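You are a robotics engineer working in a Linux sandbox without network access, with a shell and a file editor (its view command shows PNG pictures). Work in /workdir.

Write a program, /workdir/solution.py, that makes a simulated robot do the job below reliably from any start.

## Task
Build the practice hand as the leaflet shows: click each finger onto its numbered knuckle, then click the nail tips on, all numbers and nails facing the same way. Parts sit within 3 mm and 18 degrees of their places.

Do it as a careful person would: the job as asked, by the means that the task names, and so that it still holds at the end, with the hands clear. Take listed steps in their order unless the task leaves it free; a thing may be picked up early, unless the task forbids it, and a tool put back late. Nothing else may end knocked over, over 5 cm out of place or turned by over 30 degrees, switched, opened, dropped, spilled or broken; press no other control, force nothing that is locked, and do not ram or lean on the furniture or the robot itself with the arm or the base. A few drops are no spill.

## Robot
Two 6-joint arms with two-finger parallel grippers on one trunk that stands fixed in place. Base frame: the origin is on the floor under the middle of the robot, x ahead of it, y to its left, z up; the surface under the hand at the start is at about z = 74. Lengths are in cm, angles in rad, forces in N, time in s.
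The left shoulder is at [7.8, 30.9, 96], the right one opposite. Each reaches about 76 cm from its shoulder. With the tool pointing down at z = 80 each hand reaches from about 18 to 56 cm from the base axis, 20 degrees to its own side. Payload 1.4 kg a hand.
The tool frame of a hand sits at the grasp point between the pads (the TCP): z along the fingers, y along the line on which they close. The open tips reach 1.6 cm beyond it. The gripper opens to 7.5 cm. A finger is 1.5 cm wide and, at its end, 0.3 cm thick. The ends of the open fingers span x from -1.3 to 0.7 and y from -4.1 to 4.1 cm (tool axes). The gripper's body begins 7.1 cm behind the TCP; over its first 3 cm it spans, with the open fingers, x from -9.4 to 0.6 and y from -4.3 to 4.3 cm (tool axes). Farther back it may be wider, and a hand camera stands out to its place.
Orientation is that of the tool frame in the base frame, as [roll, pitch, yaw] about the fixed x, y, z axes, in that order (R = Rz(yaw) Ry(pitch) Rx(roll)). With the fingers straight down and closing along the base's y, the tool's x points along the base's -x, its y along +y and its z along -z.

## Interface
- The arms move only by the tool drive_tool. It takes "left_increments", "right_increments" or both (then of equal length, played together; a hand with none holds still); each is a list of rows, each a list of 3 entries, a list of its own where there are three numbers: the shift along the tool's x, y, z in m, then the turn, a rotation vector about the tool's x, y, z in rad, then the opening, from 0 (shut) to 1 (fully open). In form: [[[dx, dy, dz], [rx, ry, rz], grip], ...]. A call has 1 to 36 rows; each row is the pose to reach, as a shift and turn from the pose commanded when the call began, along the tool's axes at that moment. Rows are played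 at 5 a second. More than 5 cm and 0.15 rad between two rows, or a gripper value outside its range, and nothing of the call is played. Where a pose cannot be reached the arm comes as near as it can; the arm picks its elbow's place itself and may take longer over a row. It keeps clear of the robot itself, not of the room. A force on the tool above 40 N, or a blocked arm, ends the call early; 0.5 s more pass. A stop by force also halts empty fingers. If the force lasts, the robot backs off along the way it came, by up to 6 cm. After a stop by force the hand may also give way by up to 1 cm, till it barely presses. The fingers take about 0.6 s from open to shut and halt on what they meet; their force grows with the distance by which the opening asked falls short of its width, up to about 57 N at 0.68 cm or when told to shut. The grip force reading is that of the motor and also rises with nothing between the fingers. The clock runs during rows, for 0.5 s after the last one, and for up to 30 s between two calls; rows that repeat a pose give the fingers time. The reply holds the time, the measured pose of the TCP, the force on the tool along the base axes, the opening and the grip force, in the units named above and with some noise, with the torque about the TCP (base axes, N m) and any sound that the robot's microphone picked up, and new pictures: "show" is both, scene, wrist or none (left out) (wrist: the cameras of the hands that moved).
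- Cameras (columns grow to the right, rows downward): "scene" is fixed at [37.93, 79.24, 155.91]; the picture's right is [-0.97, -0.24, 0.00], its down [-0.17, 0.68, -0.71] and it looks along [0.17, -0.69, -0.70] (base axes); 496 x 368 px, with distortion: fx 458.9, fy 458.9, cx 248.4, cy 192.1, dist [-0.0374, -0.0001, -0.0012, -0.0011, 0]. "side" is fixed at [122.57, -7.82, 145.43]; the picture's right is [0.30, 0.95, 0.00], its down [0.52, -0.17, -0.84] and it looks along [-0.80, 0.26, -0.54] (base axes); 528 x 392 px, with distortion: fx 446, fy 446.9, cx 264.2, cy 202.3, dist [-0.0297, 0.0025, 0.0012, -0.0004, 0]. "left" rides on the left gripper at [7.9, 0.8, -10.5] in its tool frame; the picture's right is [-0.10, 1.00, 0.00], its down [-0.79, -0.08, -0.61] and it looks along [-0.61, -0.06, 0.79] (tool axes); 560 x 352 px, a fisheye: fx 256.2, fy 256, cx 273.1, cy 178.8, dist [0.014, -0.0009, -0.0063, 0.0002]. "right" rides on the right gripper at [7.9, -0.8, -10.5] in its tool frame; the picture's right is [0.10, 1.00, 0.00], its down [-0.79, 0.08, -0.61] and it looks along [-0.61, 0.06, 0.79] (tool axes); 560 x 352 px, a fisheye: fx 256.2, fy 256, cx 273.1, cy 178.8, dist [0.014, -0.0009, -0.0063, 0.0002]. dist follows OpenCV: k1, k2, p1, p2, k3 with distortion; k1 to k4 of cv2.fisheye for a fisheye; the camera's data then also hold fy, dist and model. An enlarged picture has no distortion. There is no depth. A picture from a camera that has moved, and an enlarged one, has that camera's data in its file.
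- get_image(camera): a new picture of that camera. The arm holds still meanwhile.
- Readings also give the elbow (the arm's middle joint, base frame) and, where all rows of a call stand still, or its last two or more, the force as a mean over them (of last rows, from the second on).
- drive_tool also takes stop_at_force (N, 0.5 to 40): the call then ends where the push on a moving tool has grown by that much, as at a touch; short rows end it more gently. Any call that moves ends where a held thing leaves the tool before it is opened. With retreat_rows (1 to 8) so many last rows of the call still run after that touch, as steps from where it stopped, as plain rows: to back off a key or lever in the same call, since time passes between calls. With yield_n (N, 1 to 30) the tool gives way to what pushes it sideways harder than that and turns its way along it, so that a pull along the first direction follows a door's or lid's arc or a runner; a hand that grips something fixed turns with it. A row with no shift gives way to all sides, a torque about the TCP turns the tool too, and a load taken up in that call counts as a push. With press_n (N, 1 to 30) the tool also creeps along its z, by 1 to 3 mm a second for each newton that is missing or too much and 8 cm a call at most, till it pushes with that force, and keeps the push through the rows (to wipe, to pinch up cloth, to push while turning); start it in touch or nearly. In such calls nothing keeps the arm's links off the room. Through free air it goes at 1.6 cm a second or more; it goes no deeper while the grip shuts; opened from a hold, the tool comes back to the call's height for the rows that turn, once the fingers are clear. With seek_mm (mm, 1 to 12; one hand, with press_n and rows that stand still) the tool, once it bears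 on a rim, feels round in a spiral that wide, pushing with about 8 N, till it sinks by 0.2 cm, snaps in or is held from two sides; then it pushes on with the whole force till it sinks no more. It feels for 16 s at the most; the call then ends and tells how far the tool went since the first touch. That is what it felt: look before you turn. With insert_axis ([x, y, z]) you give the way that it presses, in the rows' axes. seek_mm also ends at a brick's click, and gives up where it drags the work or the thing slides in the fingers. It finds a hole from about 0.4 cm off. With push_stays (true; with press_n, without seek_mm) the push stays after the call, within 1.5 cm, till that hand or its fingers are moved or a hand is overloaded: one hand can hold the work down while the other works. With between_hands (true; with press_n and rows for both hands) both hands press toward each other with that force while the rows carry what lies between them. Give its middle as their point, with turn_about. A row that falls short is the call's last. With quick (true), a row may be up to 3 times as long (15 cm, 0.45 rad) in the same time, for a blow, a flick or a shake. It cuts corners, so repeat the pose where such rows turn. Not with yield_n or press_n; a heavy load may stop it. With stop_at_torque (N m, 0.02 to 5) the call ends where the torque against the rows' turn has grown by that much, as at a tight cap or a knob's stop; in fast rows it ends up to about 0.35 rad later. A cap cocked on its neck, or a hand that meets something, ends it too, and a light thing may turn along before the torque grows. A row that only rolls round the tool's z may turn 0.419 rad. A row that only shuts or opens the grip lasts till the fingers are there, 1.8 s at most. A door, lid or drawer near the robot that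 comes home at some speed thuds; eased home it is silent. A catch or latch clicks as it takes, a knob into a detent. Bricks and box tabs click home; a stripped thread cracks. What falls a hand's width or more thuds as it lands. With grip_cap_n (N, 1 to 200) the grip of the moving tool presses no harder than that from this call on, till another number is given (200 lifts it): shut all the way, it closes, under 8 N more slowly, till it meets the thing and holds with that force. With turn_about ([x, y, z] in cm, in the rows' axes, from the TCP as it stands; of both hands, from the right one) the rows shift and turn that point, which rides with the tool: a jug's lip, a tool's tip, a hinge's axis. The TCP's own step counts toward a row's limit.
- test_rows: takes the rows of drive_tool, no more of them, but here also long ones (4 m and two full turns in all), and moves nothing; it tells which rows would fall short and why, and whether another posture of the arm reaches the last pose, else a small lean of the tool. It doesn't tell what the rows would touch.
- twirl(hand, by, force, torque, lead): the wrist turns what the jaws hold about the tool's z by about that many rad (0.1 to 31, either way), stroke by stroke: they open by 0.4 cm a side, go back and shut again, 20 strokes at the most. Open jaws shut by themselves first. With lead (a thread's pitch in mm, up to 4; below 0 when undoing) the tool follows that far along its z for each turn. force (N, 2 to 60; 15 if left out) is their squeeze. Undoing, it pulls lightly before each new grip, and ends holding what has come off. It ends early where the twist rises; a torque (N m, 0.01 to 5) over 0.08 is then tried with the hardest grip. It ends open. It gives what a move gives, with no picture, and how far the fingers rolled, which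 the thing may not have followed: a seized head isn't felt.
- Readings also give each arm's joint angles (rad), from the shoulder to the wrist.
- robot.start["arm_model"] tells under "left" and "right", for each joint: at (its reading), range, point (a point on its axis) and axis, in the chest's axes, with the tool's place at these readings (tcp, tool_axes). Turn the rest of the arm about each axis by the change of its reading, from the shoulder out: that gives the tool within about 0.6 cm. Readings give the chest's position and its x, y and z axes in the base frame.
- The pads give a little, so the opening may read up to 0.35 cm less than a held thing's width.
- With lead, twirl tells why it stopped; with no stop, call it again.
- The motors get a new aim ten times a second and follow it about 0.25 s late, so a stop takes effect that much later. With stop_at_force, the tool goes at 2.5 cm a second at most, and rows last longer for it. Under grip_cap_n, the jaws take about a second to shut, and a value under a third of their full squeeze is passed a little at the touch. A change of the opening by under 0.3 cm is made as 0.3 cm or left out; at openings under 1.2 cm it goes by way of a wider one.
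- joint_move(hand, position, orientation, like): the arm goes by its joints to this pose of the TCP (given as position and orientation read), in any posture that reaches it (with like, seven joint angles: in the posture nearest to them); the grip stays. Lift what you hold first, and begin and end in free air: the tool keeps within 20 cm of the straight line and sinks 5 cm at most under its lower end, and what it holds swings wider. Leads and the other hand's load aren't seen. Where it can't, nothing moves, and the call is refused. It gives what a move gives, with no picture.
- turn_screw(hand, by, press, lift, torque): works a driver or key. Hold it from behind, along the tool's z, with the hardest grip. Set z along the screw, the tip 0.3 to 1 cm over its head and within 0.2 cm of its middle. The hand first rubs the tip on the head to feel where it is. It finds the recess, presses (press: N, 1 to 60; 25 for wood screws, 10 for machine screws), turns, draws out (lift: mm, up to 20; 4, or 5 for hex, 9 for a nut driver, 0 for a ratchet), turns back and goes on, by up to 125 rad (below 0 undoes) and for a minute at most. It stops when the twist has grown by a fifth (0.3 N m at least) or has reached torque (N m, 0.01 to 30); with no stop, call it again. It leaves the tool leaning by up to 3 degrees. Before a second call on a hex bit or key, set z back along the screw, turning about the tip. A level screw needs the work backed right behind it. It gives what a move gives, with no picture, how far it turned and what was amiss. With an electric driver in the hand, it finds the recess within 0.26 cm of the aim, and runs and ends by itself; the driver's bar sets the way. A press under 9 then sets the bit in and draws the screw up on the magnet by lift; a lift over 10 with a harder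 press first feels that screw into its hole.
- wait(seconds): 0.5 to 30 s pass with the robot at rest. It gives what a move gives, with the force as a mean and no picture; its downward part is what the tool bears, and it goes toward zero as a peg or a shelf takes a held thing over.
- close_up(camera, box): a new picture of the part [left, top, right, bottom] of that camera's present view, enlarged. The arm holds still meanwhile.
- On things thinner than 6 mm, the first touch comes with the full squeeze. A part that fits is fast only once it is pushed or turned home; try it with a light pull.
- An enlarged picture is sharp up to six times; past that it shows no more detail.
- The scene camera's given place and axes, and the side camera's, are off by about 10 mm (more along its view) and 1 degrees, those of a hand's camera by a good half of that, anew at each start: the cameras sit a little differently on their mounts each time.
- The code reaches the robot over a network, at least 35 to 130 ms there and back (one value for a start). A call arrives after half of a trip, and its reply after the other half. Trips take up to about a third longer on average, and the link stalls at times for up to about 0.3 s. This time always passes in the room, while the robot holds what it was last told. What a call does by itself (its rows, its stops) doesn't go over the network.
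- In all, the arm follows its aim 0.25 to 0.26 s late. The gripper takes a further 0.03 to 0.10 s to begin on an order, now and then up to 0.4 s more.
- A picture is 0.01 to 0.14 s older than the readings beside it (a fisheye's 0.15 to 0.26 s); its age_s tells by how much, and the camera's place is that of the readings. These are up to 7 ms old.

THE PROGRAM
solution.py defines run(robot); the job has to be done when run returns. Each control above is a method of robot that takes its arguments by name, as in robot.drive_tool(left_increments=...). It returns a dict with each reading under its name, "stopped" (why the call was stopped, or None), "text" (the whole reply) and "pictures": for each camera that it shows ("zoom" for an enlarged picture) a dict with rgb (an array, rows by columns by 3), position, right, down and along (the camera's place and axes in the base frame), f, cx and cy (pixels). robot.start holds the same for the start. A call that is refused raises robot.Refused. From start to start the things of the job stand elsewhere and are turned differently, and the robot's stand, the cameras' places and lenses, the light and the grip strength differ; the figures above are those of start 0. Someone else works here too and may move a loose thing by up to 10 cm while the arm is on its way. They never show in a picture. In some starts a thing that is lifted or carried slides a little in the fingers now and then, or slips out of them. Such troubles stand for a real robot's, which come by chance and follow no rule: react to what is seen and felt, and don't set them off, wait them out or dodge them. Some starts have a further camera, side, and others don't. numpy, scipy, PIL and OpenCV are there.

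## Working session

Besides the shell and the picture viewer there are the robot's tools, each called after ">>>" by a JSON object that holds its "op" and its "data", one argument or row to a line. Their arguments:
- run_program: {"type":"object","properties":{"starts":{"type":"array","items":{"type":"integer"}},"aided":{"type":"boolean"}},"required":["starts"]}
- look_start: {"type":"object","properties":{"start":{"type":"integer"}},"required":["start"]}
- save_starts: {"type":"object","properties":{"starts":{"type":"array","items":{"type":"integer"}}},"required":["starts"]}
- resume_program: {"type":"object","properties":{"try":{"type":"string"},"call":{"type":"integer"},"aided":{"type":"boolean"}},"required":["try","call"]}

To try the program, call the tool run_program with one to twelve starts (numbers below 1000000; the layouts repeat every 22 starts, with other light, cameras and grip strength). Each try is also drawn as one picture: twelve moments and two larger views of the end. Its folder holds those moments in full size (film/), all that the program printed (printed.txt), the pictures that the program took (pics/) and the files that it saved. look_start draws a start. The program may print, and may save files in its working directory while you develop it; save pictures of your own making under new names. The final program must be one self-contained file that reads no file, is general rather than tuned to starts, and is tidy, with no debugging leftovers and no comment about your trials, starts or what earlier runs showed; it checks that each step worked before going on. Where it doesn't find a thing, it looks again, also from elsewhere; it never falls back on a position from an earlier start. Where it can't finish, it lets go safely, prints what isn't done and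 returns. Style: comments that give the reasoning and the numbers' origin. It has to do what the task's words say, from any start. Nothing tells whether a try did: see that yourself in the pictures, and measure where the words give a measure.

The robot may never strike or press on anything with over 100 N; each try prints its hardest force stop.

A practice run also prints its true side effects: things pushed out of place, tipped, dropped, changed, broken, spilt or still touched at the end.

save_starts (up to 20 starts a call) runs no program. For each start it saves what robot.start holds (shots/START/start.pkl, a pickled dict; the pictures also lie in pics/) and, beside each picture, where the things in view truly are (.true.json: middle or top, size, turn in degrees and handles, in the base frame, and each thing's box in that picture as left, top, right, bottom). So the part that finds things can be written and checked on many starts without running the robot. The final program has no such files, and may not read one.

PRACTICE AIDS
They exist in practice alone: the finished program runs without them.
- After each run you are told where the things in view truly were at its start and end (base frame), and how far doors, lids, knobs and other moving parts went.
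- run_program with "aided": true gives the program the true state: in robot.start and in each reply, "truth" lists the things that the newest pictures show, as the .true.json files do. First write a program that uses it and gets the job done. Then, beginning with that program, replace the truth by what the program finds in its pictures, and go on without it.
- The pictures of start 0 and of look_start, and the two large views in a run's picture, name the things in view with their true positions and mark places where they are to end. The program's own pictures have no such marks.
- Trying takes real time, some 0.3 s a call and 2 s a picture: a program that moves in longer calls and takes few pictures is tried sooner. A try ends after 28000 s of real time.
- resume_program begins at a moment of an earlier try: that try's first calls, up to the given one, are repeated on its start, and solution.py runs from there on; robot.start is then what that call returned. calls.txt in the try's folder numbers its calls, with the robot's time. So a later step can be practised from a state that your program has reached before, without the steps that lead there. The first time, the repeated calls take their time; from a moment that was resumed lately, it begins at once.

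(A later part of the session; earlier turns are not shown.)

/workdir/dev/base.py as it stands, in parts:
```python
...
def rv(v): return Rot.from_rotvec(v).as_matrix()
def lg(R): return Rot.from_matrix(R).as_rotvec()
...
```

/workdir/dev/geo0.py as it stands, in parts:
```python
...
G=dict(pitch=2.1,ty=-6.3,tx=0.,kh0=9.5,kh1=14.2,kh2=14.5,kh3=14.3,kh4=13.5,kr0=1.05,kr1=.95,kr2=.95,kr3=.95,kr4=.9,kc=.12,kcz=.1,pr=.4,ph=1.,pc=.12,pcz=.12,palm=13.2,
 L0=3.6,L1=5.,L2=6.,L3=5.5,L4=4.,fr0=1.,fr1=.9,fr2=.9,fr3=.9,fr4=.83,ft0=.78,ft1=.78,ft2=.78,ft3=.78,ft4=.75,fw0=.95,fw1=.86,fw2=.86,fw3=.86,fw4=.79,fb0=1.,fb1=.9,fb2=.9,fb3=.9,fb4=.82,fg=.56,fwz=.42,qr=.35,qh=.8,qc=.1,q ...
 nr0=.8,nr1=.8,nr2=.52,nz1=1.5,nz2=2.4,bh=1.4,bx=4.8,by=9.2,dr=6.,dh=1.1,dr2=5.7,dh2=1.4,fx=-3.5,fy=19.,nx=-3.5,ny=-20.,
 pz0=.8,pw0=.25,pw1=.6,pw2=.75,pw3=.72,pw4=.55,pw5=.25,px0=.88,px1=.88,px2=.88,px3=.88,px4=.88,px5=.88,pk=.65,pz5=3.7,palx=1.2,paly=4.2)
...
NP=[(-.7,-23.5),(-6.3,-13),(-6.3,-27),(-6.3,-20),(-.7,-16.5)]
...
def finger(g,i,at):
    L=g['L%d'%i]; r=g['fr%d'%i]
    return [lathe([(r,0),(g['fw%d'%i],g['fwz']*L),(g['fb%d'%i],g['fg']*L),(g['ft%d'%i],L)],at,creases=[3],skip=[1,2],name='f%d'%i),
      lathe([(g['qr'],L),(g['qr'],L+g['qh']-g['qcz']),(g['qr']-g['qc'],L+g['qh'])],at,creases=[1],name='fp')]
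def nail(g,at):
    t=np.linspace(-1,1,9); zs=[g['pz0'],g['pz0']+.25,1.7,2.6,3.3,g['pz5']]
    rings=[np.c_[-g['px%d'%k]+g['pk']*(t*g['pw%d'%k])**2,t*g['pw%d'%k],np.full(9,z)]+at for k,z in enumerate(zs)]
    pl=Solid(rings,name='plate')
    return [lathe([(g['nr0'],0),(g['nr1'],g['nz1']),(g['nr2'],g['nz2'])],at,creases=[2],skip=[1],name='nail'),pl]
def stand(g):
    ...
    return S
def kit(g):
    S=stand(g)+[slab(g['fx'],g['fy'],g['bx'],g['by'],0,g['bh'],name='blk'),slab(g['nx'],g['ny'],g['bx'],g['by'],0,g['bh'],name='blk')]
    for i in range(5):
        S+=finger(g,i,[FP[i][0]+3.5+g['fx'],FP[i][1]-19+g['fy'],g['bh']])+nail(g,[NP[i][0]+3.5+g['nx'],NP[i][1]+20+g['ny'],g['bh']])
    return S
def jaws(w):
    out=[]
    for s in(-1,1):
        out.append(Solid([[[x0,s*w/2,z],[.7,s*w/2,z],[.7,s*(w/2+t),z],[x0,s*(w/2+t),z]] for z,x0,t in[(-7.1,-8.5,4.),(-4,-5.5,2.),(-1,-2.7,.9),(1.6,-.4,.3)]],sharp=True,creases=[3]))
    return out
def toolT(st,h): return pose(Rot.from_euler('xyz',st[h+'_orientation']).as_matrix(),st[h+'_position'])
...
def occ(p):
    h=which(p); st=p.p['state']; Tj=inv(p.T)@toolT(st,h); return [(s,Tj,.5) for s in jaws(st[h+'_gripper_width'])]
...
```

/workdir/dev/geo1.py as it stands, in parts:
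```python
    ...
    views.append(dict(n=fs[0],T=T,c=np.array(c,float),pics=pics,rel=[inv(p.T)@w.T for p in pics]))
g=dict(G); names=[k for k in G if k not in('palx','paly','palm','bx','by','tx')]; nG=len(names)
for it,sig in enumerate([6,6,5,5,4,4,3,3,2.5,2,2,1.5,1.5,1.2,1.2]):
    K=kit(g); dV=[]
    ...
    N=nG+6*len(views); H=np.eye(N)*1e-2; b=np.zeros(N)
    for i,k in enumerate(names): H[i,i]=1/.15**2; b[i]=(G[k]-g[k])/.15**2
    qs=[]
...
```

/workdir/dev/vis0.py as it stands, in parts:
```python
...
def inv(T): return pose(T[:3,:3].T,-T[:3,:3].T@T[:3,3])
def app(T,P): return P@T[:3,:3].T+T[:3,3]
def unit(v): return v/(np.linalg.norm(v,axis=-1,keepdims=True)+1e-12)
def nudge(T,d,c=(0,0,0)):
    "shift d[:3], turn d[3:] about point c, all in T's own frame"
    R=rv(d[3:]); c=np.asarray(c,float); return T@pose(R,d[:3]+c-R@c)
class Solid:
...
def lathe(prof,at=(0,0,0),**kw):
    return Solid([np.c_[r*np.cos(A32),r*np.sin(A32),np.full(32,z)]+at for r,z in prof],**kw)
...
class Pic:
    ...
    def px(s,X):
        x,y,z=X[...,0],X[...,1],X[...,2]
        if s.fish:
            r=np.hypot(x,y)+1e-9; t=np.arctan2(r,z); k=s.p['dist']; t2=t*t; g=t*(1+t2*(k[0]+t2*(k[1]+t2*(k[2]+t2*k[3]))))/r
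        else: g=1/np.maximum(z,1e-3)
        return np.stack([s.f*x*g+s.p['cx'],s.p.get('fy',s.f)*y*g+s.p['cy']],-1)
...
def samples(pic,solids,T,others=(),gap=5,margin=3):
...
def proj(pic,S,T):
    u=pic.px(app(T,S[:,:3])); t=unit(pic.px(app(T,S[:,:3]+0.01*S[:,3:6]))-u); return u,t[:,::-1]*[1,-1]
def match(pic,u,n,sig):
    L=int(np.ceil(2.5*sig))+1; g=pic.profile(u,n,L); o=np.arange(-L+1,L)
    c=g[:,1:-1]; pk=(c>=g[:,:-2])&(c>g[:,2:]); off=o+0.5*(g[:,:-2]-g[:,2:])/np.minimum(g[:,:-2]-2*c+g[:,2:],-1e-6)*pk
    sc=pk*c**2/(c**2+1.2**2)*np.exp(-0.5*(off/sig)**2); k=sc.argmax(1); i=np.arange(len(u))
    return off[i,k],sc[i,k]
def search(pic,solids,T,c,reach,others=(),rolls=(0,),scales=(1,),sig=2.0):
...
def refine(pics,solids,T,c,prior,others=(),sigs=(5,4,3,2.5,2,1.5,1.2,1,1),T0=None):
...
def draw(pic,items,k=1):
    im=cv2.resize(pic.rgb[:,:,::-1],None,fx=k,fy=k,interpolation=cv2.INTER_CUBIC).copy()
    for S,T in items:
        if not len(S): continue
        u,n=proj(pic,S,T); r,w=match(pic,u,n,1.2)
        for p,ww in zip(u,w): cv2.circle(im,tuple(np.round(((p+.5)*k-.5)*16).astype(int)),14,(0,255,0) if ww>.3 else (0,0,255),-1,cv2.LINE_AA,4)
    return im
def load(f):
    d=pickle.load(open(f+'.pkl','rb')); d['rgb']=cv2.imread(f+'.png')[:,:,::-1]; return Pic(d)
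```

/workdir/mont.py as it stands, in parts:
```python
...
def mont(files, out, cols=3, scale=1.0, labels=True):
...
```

View /workdir/pics/a.png

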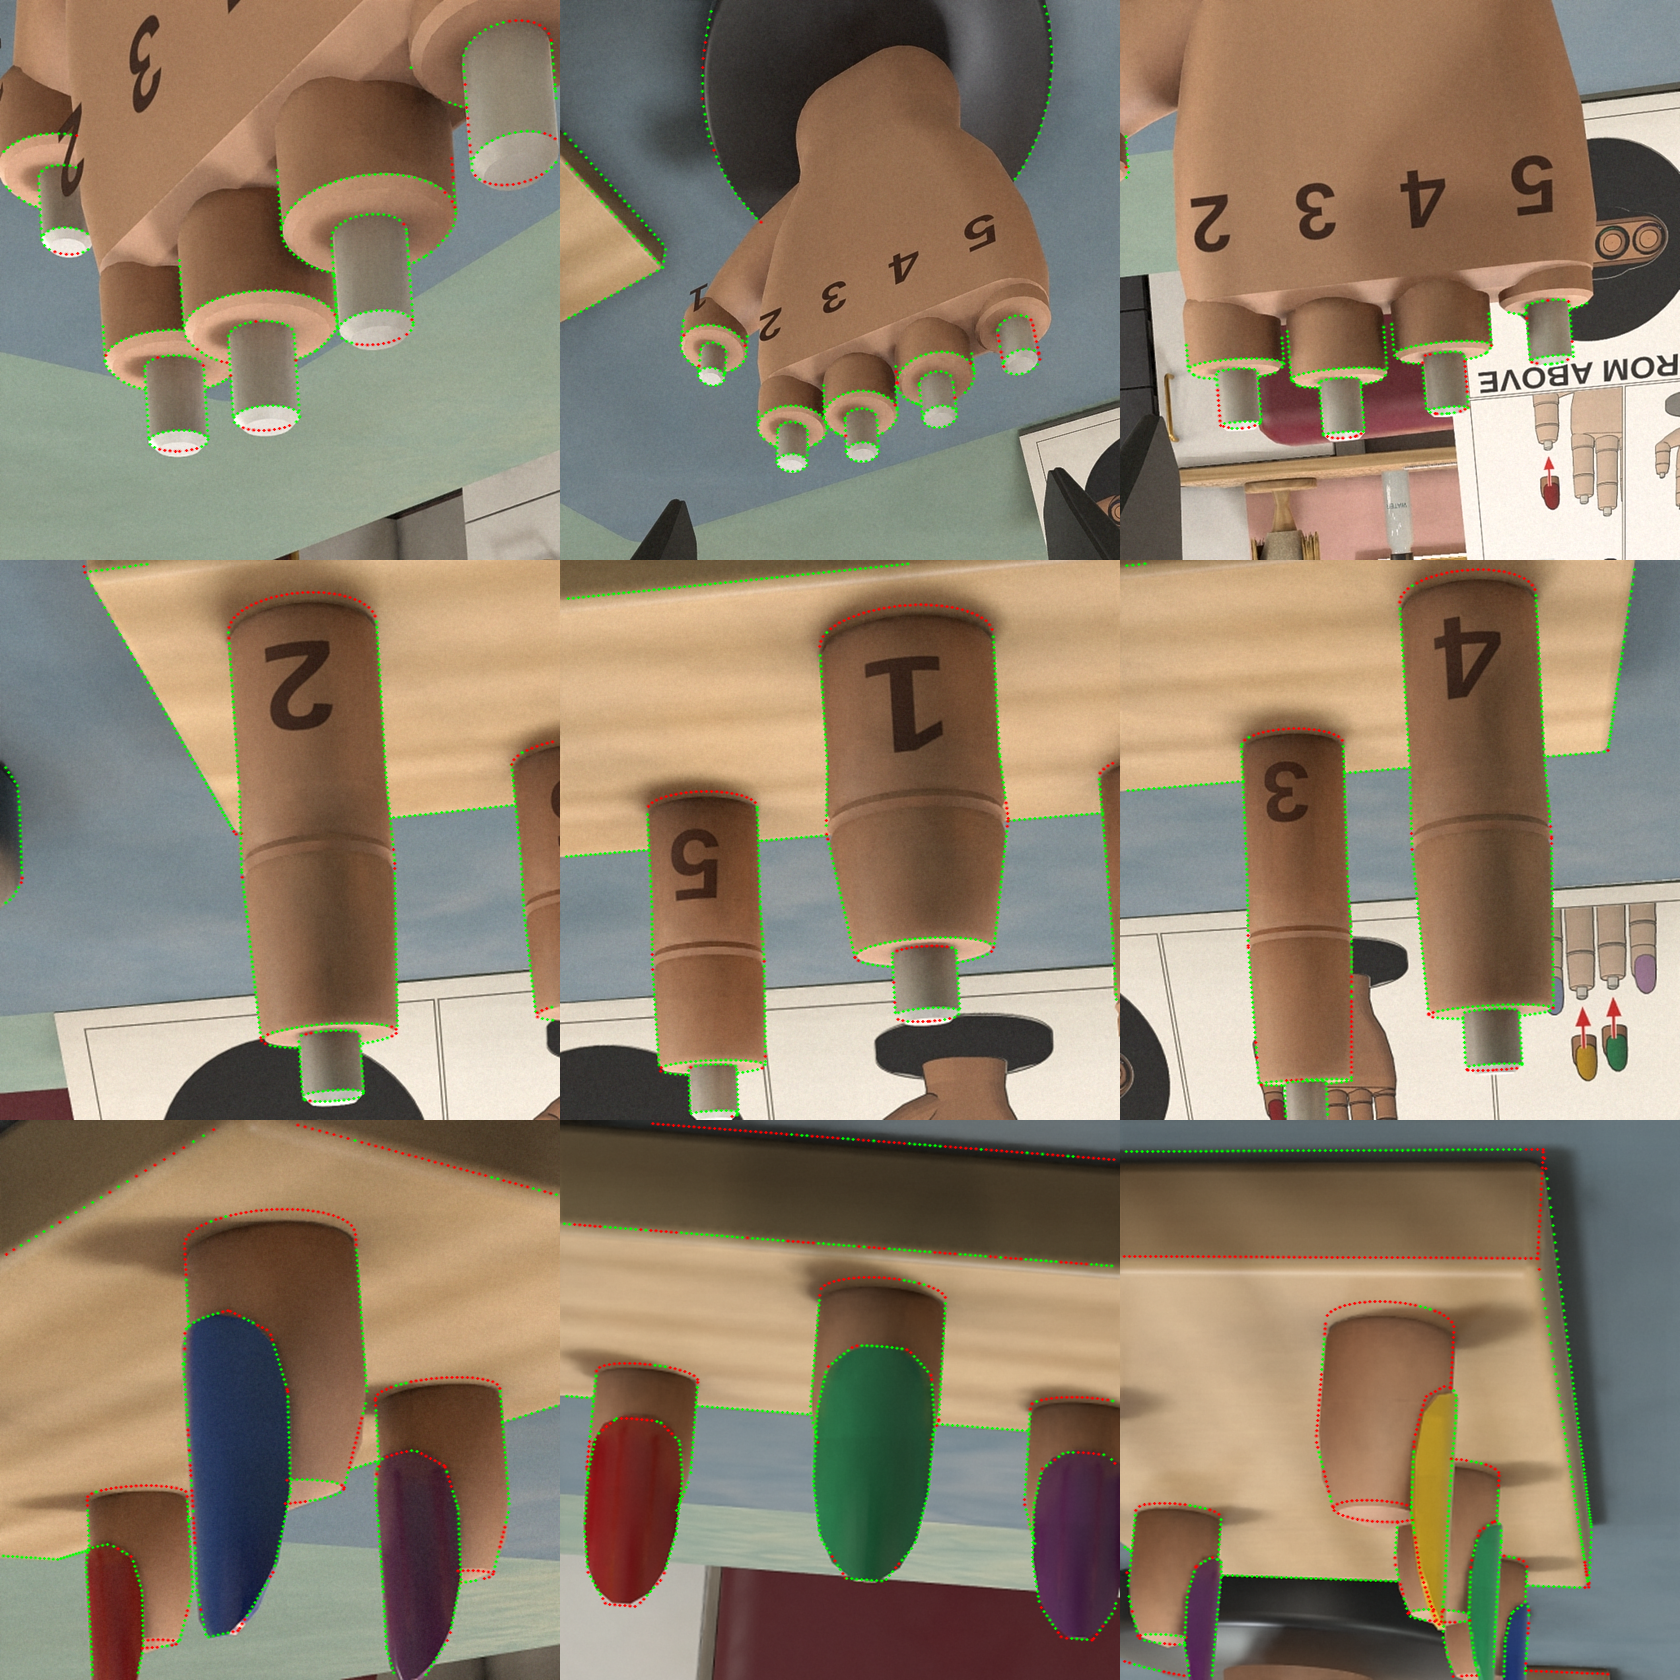

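```bash
cd /workdir/dev; python3 - <<'EOF'
s=open('geo0.py').read()
s=s.replace("FP=[","""G.update(pitch=2.15,ty=-6.4,kh0=9.4,kh1=13.9,kh2=14.3,kh3=14.,kh4=13.2,kr0=1.09,kr1=.985,kr2=.985,kr3=.985,kr4=.93,kc=.1,kcz=.1,pr=.425,ph=1.2,pc=.13,pcz=.13,palm=12.9,
 fr0=1.01,fr1=.915,fr2=.915,fr3=.915,fr4=.855,ft0=.8,ft1=.8,ft2=.8,ft3=.8,ft4=.8,fw0=.99,fw1=.89,fw2=.89,fw3=.89,fw4=.83,fb0=1.04,fb1=.92,fb2=.92,fb3=.92,fb4=.86,qr=.36,qc=.11,qcz=.11,
 nr0=.81,nr1=.82,nr2=.55,nz2=2.34,dh=1.45,dh2=1.6,pw0=.34,pw1=.65,pw2=.74,pw3=.715,pw4=.58,pw5=.24,pk=.7,bb=.1,bbz=.1,fc=.05,fcz=.05,gc=.05,gcz=.05,nr3=.76,nz3=1.9,nc=.05,ncz=.05,pz1=1.0,pz2=1.6,pz3=2.5,pz4=3.2)
for i in range(5):
    for a in('ofx','ofy','onx','ony','ona'): G[a+str(i)]=0.
FP=[""")
s=s.replace("""lathe([(r,0),(g['fw%d'%i],g['fwz']*L),(g['fb%d'%i],g['fg']*L),(g['ft%d'%i],L)],at,creases=[3],skip=[1,2],name='f%d'%i)""",
"""lathe([(r-g['gc'],0),(r,g['gcz']),(g['fw%d'%i],g['fwz']*L),(g['fb%d'%i],g['fg']*L),(g['ft%d'%i],L-g['fcz']),(g['ft%d'%i]-g['fc'],L)],at,creases=[4],skip=[2,3],name='f%d'%i)""")
s=s.replace("def nail(g,at):","def nail(g,at,a=0):").replace("zs=[g['pz0'],g['pz0']+.25,1.7,2.6,3.3,g['pz5']]","zs=[g['pz%d'%k] for k in range(6)]").replace("np.full(9,z)]+at for","np.full(9,z)]@rv([0,0,a]).T+at for")
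s=s.replace("""lathe([(g['nr0'],0),(g['nr1'],g['nz1']),(g['nr2'],g['nz2'])],at,creases=[2],skip=[1],name='nail')""","""lathe([(g['nr0']-g['nc'],0),(g['nr0'],g['ncz']),(g['nr1'],g['nz1']),(g['nr3'],g['nz3']),(g['nr2'],g['nz2'])],at,creases=[4],skip=[2,3],name='nail')""")
a=s.index("def kit(g)"); b=s.index("def jaws")
s=s[:a]+"""def block(cx,cy,g):
    return Solid([[[cx-hx,cy-hy,z],[cx+hx,cy-hy,z],[cx+hx,cy+hy,z],[cx-hx,cy+hy,z]] for hx,hy,z in((4.8,9.2,0),(4.8,9.2,1.4-g['bbz']),(4.8-g['bb'],9.2-g['bb'],1.4))],creases=(1,),skip=(0,),name='blk')
def kit(g):
    S=stand(g)+[block(g['fx'],g['fy'],g),block(g['nx'],g['ny'],g)]
    for i in range(5):
        S+=finger(g,i,[FP[i][0]+g['ofx%d'%i],FP[i][1]+g['ofy%d'%i],1.4])+nail(g,[NP[i][0]+g['onx%d'%i],NP[i][1]+g['ony%d'%i],1.4],g['ona%d'%i])
    return S
"""+s[b:]
open('geo0.py','w').write(s)
s=open('geo1.py').read()
s=s.replace("'by','tx')","'by','tx','bh','fx','fy','nx','ny')").replace("H[i,i]=1/.15**2; b[i]=(G[k]-g[k])/.15**2","H[i,i]=1/.03**2; b[i]=(G[k]-g[k])/.03**2").replace("[6,6,5,5,4,4,3,3,2.5,2,2,1.5,1.5,1.2,1.2]","[4,4,4,3,3,3,2.5,2.5,2,2,2,1.5,1.5,1.5,1.2,1.2,1.2,1.2]")
s=s.replace("g=dict(G);","for v in views: v['T']=refine(v['pics'][:1],kit(G),v['T'],v['c'],[1,1,1,.1,.1,.1],occ(v['pics'][0]),sigs=(2,1.5,1,1,1))[0]\ng=dict(G);")
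open('geo1.py','w').write(s)
EOF
python3 geo1.py
```

```text
['a0', 'a1'] 0.7611089576079817
['a2', 'a3'] 0.8081515878210105
['b0', 'b1'] 0.812298897057951
['c0', 'c1'] 0.823864211015149
['c2', 'c3'] 0.7245066163664843
0 0.605; 1 0.749; 2 0.775; 3 0.765; 4 0.769; 5 0.768; 6 0.758; 7 0.756; 8 0.739; 9 0.74; 10 0.742; 11 0.711; 12 0.716; 13 0.714; 14 0.691; 15 0.689; 16 0.693; 17 0.689; pitch=2.143(2), ty=-6.381(6), kh0=9.385(8), kh1=13.888(7), kh2=14.288(7), kh3=13.986(7), kh4=13.183(7), kr0=1.085(4), kr1=0.984(2), kr2=0.987(2), kr3=0.984(2), kr4=0.935(3), kc=0.101(4), kcz=0.101(2), pr=0.422(1), ph=1.206(4), pc=0.126(7), pcz=0.129(4), L0=3.589(6), L1=4.995(6), L2=6.006(6), L3=5.494(7), L4=3.995(5), fr0=1.020(4), fr1=0.920(5), fr2=0.919(4), fr3=0.922(5), fr4=0.854(4), ft0=0.798(3), ft1=0.811(3), ft2=0.811(5), ft3=0.812(4), ft4=0.810(4), fw0=0.991(4), fw1=0.892(3), fw2=0.893(4), fw3=0.892(4), fw4=0.834(3), fb0=1.049(5), fb1=0.928(3), fb2=0.918(4), fb3=0.925(4), fb4=0.860(4), fg=0.567(7), fwz=0.387(12), qr=0.363(1), qh=0.802(5), qc=0.097(9), qcz=0.108(4), nr0=0.821(2), nr1=0.816(3), nr2=0.529(5), nz1=1.444(23), nz2=2.334(4), dr=5.961(6), dh=1.464(13), dr2=5.699(28), dh2=1.609(18), pz0=0.800(4), pw0=0.280(11), pw1=0.645(6), pw2=0.742(3), pw3=0.716(3), pw4=0.592(5), pw5=0.268(7), px0=0.893(8), px1=0.895(5), px2=0.879(5), px3=0.875(5), px4=0.895(5), px5=0.882(7), pk=0.659(9), pz5=3.689(6), bb=0.181(10), bbz=0.131(3), fc=0.043(19), fcz=0.001(3), gc=-0.003(5), gcz=0.046(29), nr3=0.738(7), nz3=1.915(18), nc=0.031(7), ncz=0.083(19), pz1=1.001(9), pz2=1.634(19), pz3=2.495(19), pz4=3.168(13), ofx0=-0.027(9), ofy0=-0.007(6), onx0=0.012(9), ony0=-0.006(10), ona0=0.006(5), ofx1=-0.015(9), ofy1=-0.013(5), onx1=-0.018(6), ony1=-0.021(8), ona1=0.011(4), ofx2=0.000(10), ofy2=0.008(5), onx2=-0.021(7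), ony2=0.030(13), ona2=0.035(7), ofx3=-0.009(12), ofy3=0.007(6), onx3=-0.030(5), ony3=0.008(8), ona3=0.008(3), ofx4=0.003(8), ofy4=-0.008(4), onx4=-0.015(7), ony4=0.016(7), ona4=0.009(4)
```

View /workdir/pics/a.png

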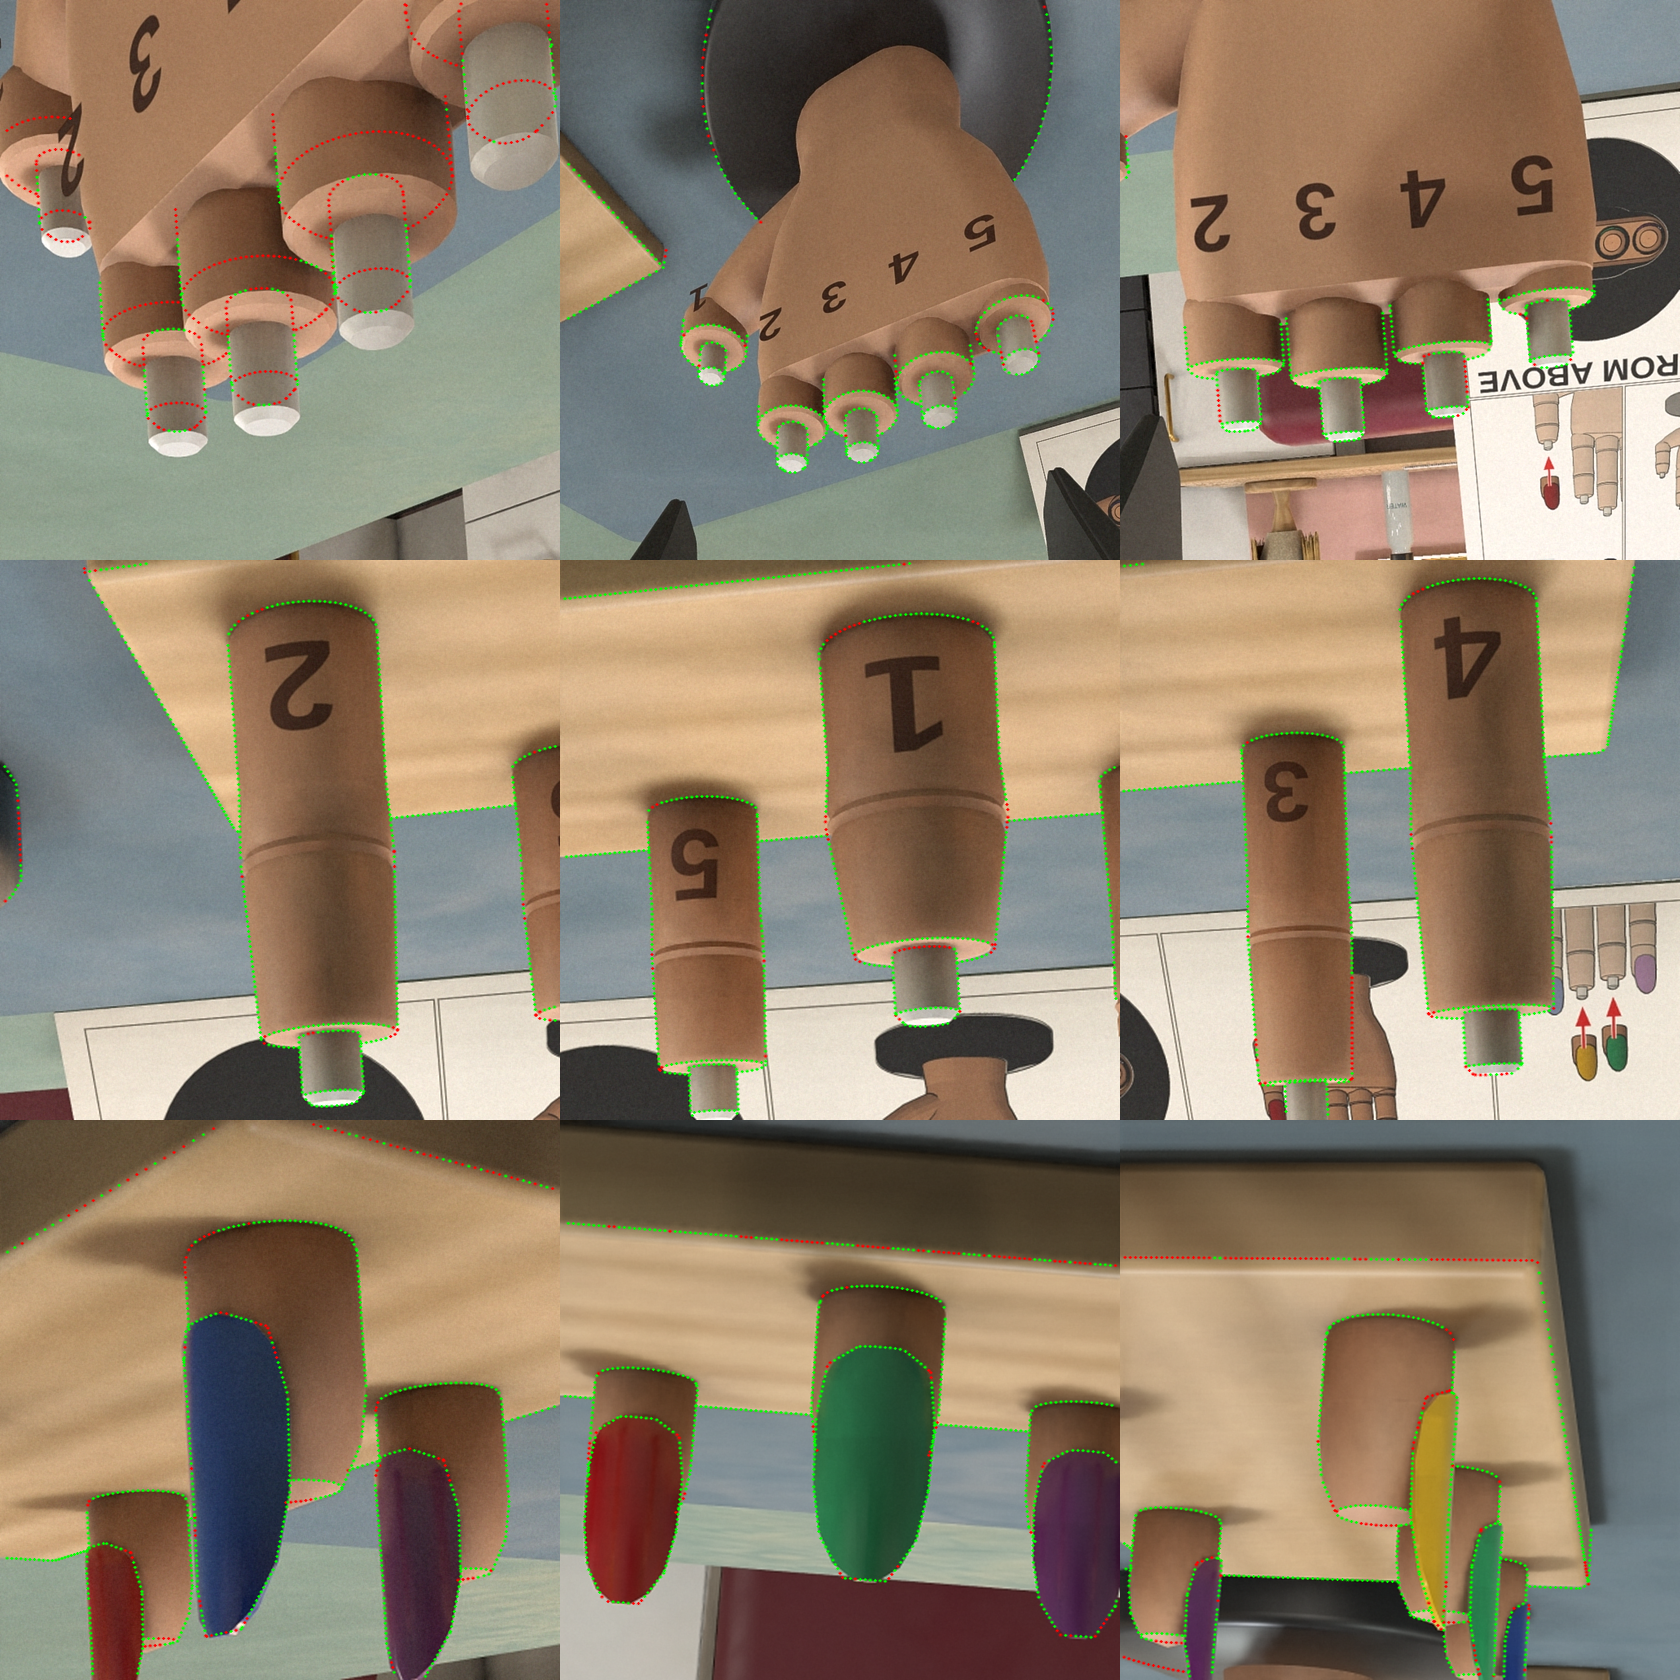

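```bash
cd /workdir/dev; cat > geo2.py <<'EOF'
from geo0 import *
sys.path.insert(0,'/workdir'); from mont import mont
J=dict(f0=.7,f1=.7,f2=.7,f3=.7,f4=.7,b0=-5.5,b1=-3.2,b2=-1.6,b3=-.5,b4=-.3,t0=2.2,t1=1.25,t2=.7,t3=.36,t4=.28,z0=-4.,z1=-1.7,z2=0.,z3=1.45,z4=1.6,i0=0.,i1=0.,i2=0.,i3=0.,i4=0.03)
def jaw(g,w):
    out=[]
    for s in(-1,1):
        out.append(Solid([[[g['b%d'%k],s*(w/2+g['i%d'%k]),g['z%d'%k]],[g['f%d'%k],s*(w/2+g['i%d'%k]),g['z%d'%k]],[g['f%d'%k],s*(w/2+g['t%d'%k]),g['z%d'%k]],[g['b%d'%k]/2+g['f%d'%k]/2-.3,s*(w/2+g['t%d'%k]),g['z%d'%k]]] for k in range(5)],sharp=True,skip=[0]))
    return out
if __name__=='__main__':
    fs=['006_start3/j0','006_start3/j1','006_start3/j2','006_start3/j3','004_start3/d3']
    pics=[load('/workdir/runs/'+f) for f in fs]; ws=[p.p['state']['left_gripper_width'] for p in pics]; print(ws)
    p=pics[1]; T=inv(p.T)@toolT(p.p['state'],'left'); print(inv(T))
    # tips by hand: intersect
    T,info=search(p,jaw(J,ws[1]),T,[0,0,1],50,scales=(.92,.96,1,1.04,1.08)); print(info)
    T,_,q=refine([p],jaw(J,ws[1]),T,[0,0,1],[1,1,1,.001,.001,.001],sigs=(8,8,6,6,4,4)); 
    T0=inv(p.T)@toolT(p.p['state'],'left'); T[:3,:3]=T0[:3,:3]
    g=dict(J); names=[k for k in J if k not in('z0','z4','f4','i2')]
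    for it,sig in enumerate([12,12,10,8,8,6,6,5,4,4,3,3,2,2,1.5,1.5,1.2,1.2]):
        nG=len(names); H=np.zeros((nG+6,)*2); b=np.zeros(nG+6)
        for i,k in enumerate(names): sd=.03 if k[0]=='i' else .1 if k[0]=='f' else .3; H[i,i]=1/sd**2; b[i]=(J[k]-g[k])/sd**2
        for i in range(3): H[nG+3+i,nG+3+i]=1/.01**2; b[nG+3+i]=-lg(T0[:3,:3].T@T[:3,:3])[i]/.01**2
        for p,w_ in zip(pics,ws):
            K=jaw(g,w_); dV=np.array([np.concatenate([(bb.V-a.V).reshape(-1,3)/1e-3 for a,bb in zip(K,jaw({**g,k:g[k]+1e-3},w_))]) for k in names]); off=np.cumsum([0]+[s.V.size//3 for s in K])
            S=samples(p,K,T,gap=3); u,n=proj(p,S,T); r,w=match(p,u,n,sig)
            Jp=np.array([((p.px(app(nudge(T,d*1e-4),S[:,:3]))-u)*n).sum(1)/1e-4 for d in np.eye(6)]).T
            o=off[S[:,7].astype(int)]; t=S[:,10:11]; dP=dV[:,o+S[:,8].astype(int)]*(1-t)+dV[:,o+S[:,9].astype(int)]*t
            Jm=np.c_[np.einsum('gnk,nk->ng',dP,Jp[:,:3]),Jp]; w=w/(1.5*sig)**2; H+=Jm.T@(Jm*w[:,None]); b+=Jm.T@(w*r)
        d=np.linalg.solve(H,b)
        for i,k in enumerate(names): g[k]+=d[i]
        T=nudge(T,d[nG:])
    print({k:round(float(v),2) for k,v in g.items()}); print(inv(T), np.degrees(lg(T0[:3,:3].T@T[:3,:3])))
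    pickle.dump((g,T),open('g2.pkl','wb'))
    ims=[draw(p,[(samples(p,jaw(g,w),T,gap=7),T)]) for p,w in zip(pics,ws)]
    p=load('/workdir/runs/004_start3/d1'); Tl=inv(p.T)@toolT(p.p['state'],'left'); K=jaw(g,1.67)
    Tl,_=search(p,K,Tl,[0,0,0],100,rolls=np.radians([-4,-2,0,2,4]),scales=(.9,.95,1,1.05,1.1)); Tl=refine([p],K,Tl,[0,0,0],[1,1,1,.03,.03,.03])[0]
    ims.append(draw(p,[(samples(p,K,Tl),Tl)]))
    mont([(255*(i/255.)**.6).astype(np.uint8) for i in ims],'/workdir/pics/a.png',3)
EOF
python3 geo2.py
```

```text
[7.48, 4.48, 2.27, 0.0, 1.67]
[[ -0.097  -0.788  -0.608   8.   ]
 [  0.995  -0.077  -0.06    0.631]
 [  0.     -0.611   0.792 -10.449]
 [  0.      0.      0.      1.   ]]
(np.float32(0.24011993), array([36,  0]), 0, 1.08)
{'f0': 0.82, 'f1': 0.84, 'f2': 0.61, 'f3': 0.68, 'f4': 0.7, 'b0': -5.74, 'b1': -3.44, 'b2': -2.15, 'b3': -0.54, 'b4': -0.28, 't0': 2.28, 't1': 1.16, 't2': 0.61, 't3': 0.48, 't4': 0.32, 'z0': -4.0, 'z1': -1.43, 'z2': -0.01, 'z3': 1.21, 'z4': 1.6, 'i0': 0.13, 'i1': 0.03, 'i2': 0.0, 'i3': -0.03, 'i4': 0.05}
[[ -0.111  -0.786  -0.608   8.908]
 [  0.994  -0.098  -0.055  -0.042]
 [ -0.016  -0.61    0.792 -11.928]
 [  0.      0.      0.      1.   ]] [ 0.947  0.024 -0.792]
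```

View /workdir/pics/a.png

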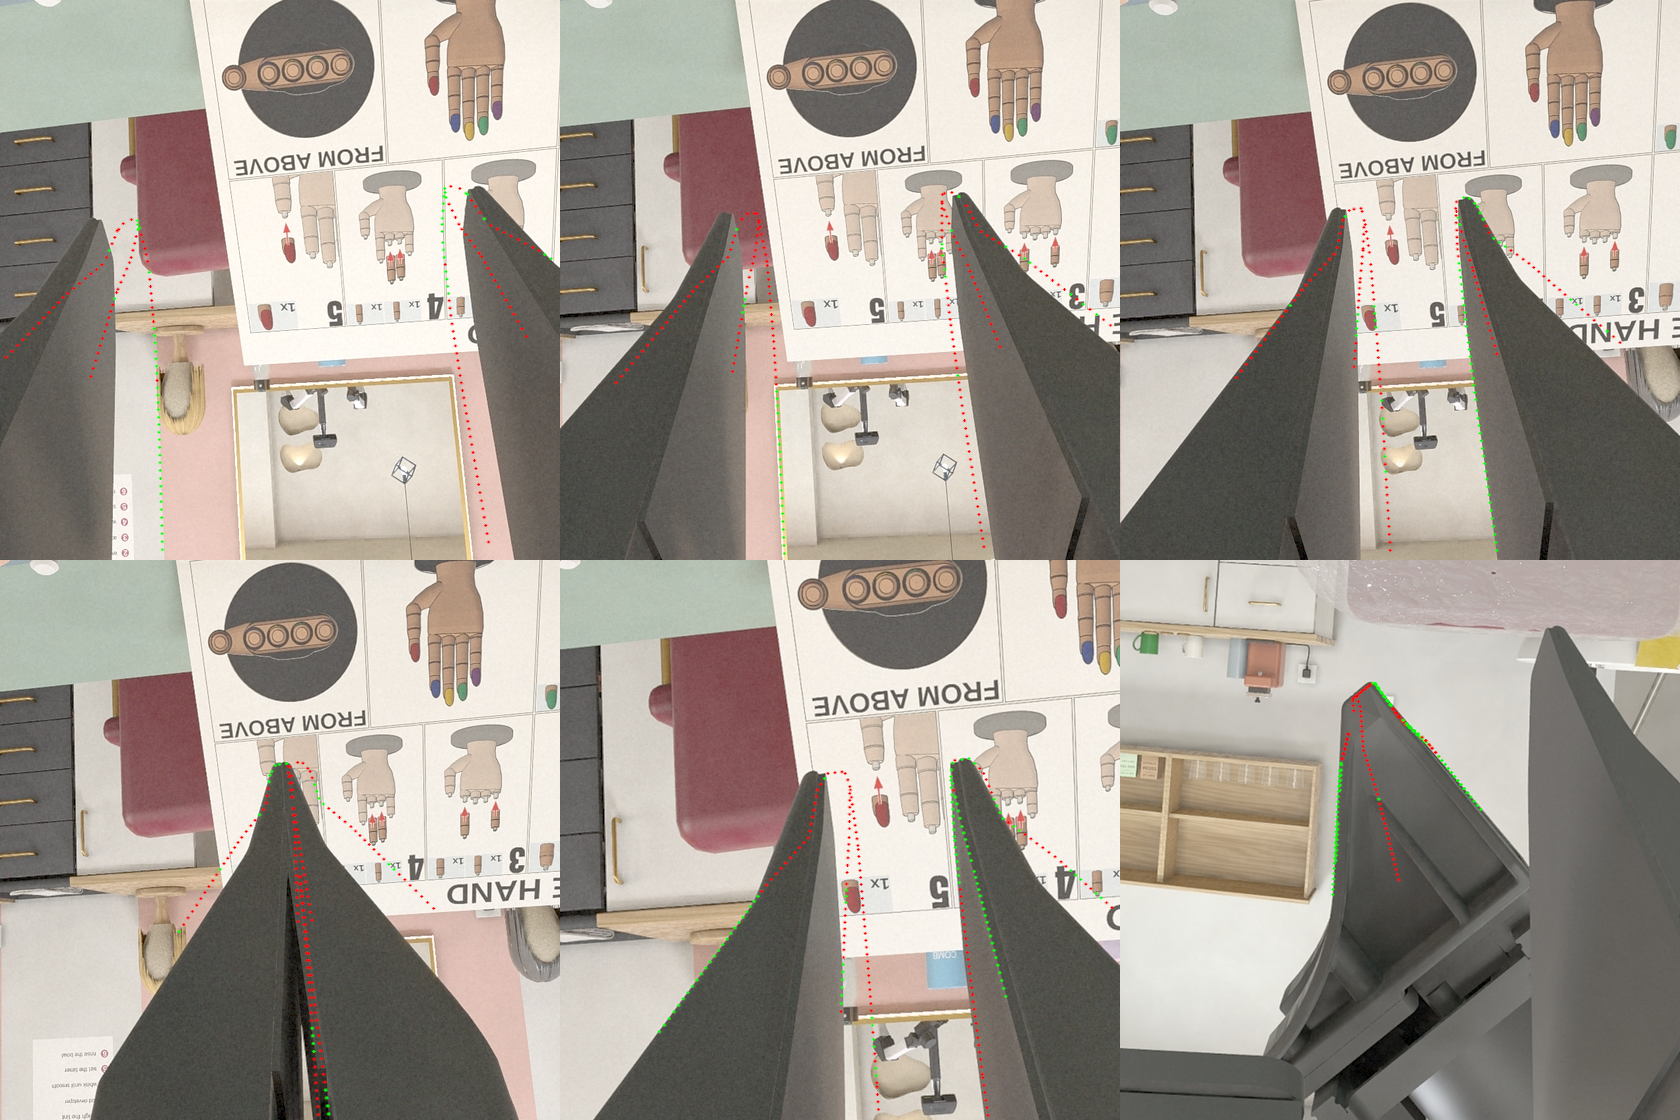

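```bash
cd /workdir/dev; cat > geo3.py <<'EOF'
from geo0 import *
sys.path.insert(0,'/workdir'); from mont import mont
fs=['006_start3/j0','006_start3/j1','006_start3/j2','006_start3/j3']
pics=[load('/workdir/runs/'+f) for f in fs]; ws=np.array([7.5,4.5,2.25,0])
p=pics[1]; T=inv(p.T)@toolT(p.p['state'],'left')
# baseline direction from the tips
ray=lambda p,u: unit(np.array([(u[0]-p.p['cx'])/p.f,(u[1]-p.p['cy'])/p.f,1]))
nrm=np.cross(ray(pics[0],(97,219)),ray(pics[0],(478,187))); nrm=unit(nrm); ey=T[:3,1]; print('baseline off plane deg',np.degrees(ey@nrm)); ey=unit(ey-(ey@nrm)*nrm)
ez=unit(np.array([0,0,1])-ey[2]*ey); Q=np.c_[ey,np.cross(ez,ey),ez]; F=1000
xx,yy=np.meshgrid(np.arange(-450,450),np.arange(-160,340)); X=np.dstack([xx/F,yy/F,np.ones_like(xx)])@Q.T
R=[]
for p in pics:
    u=p.px(X).astype(np.float32); R.append(cv2.remap(np.ascontiguousarray(p.rgb),u[...,0],u[...,1],cv2.INTER_LINEAR,borderValue=(255,255,255)))
mont([(255*(i[:,:,::-1]/255.)**.6).astype(np.uint8) for i in R],'/workdir/pics/a.png',2)
def run(row,x0,d):
    g=cv2.GaussianBlur(row[None].astype(np.float32),(0,0),1)[0]; x=x0
    while np.ptp(g[x])<14 and g[x].mean()<112 and 1<x<898: x+=d
    return x-450-d*.5
Ri=T[:3,:3].T
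for r in list(range(20,80,6))+list(range(80,400,20)):
    e={}
    for i in(0,1,2):
        for s in(-1,1):
            g=R[i][r].astype(float); dark=(g.max(1)<75)&(np.ptp(g,axis=1)<14); c=int(450+F*(-.45+s*(ws[i]/2+.2))/(14.2-r*.014)); k=np.nonzero(dark)[0]
            if not len(k): continue
            k=k[abs(k-c).argmin()]
            if abs(k-c)>30: continue
            e[i,s]=(run(R[i][r],k,-s),run(R[i][r],k,s))
    if len(e)<6: continue
    out=[]
    for j,nm in enumerate(('inner','outer')):
        keys=[k for k in e if not(j==1 and k in[(0,-1)])]
        A=np.array([[s*ws[i]/2,1,s] for i,s in keys]); b=np.array([e[k][j] for k in keys]); x=np.linalg.lstsq(A,b,rcond=None)[0]; Z=F/x[0]
        P=Ri@(Q@np.array([x[1]/x[0],(r-160)/F*Z,Z]))+inv(T)[:3,3]; out.append(f'{nm} {P.round(2)} off {x[2]/x[0]:.2f} res {abs(A@x-b).max():.1f}')
    print(r,*out)
EOF
python3 geo3.py
```

```text
baseline off plane deg 0.001026105112471063
50 inner [1.15 0.43 0.84] off 0.13 res 1.5 outer [1.13 0.44 0.87] off 0.28 res 1.2
56 inner [0.99 0.42 0.96] off 0.06 res 1.6 outer [1.1  0.43 0.77] off 0.34 res 0.9
62 inner [0.96 0.43 0.86] off 0.05 res 1.3 outer [1.07 0.42 0.67] off 0.37 res 0.7
68 inner [0.78 0.42 0.98] off 0.06 res 0.4 outer [1.11 0.43 0.46] off 0.38 res 0.8
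74 inner [0.7  0.42 0.96] off 0.07 res 1.6 outer [1.1  0.43 0.34] off 0.41 res 0.9
80 inner [0.62 0.42 0.94] off 0.06 res 2.1 outer [1.2  0.34 0.05] off 0.31 res 27.3
100 inner [0.24 0.42 1.02] off 0.07 res 0.4 outer [ 1.06  0.43 -0.2 ] off 0.52 res 0.5
120 inner [-0.02  0.42  0.9 ] off 0.07 res 1.0 outer [ 1.27  0.31 -0.93] off 0.40 res 40.9
140 inner [-0.77  0.38  1.45] off 0.28 res 6.6 outer [ 1.13  0.43 -1.12] off 0.66 res 1.2
160 inner [-0.76  0.39  0.96] off 0.19 res 4.6 outer [ 1.1   0.42 -1.46] off 0.74 res 1.0
180 inner [-0.76  0.41  0.5 ] off 0.12 res 2.4 outer [ 1.11  0.42 -1.84] off 0.81 res 0.7
200 inner [-0.69  0.43 -0.03] off 0.05 res 3.8 outer [ 0.49  0.4  -1.44] off 1.16 res 5.7
220 inner [-0.89  0.41 -0.21] off 0.03 res 1.4 outer [ 2.38  0.15 -3.97] off 0.31 res 54.3
240 inner [-1.32  0.44 -0.14] off 0.12 res 2.1 outer [ 1.7   0.14 -3.47] off 0.65 res 59.3
260 inner [-1.66  0.46 -0.17] off 0.21 res 5.7 outer [ 1.79  0.06 -3.84] off 0.65 res 81.2
280 inner [-1.68  0.43 -0.55] off 0.18 res 3.4 outer [ 1.61 -0.   -3.92] off 0.78 res 95.5
300 inner [-1.82  0.38 -0.8 ] off 0.34 res 8.5 outer [ 1.48 -0.29 -4.04] off 0.66 res 7.5
320 inner [ 0.5   0.26 -3.36] off -0.06 res 52.1 outer [ 1.19 -0.37 -4.01] off 0.84 res 1.8
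340 inner [ 0.58  0.29 -3.7 ] off -0.09 res 45.3 outer [-7.36 -0.71  3.51] off 5.02 res 79.9
360 inner [ 0.54  0.25 -3.92] off -0.19 res 45.3 outer [-11.63  -0.95   6.71] off 7.03 res 80.8
```

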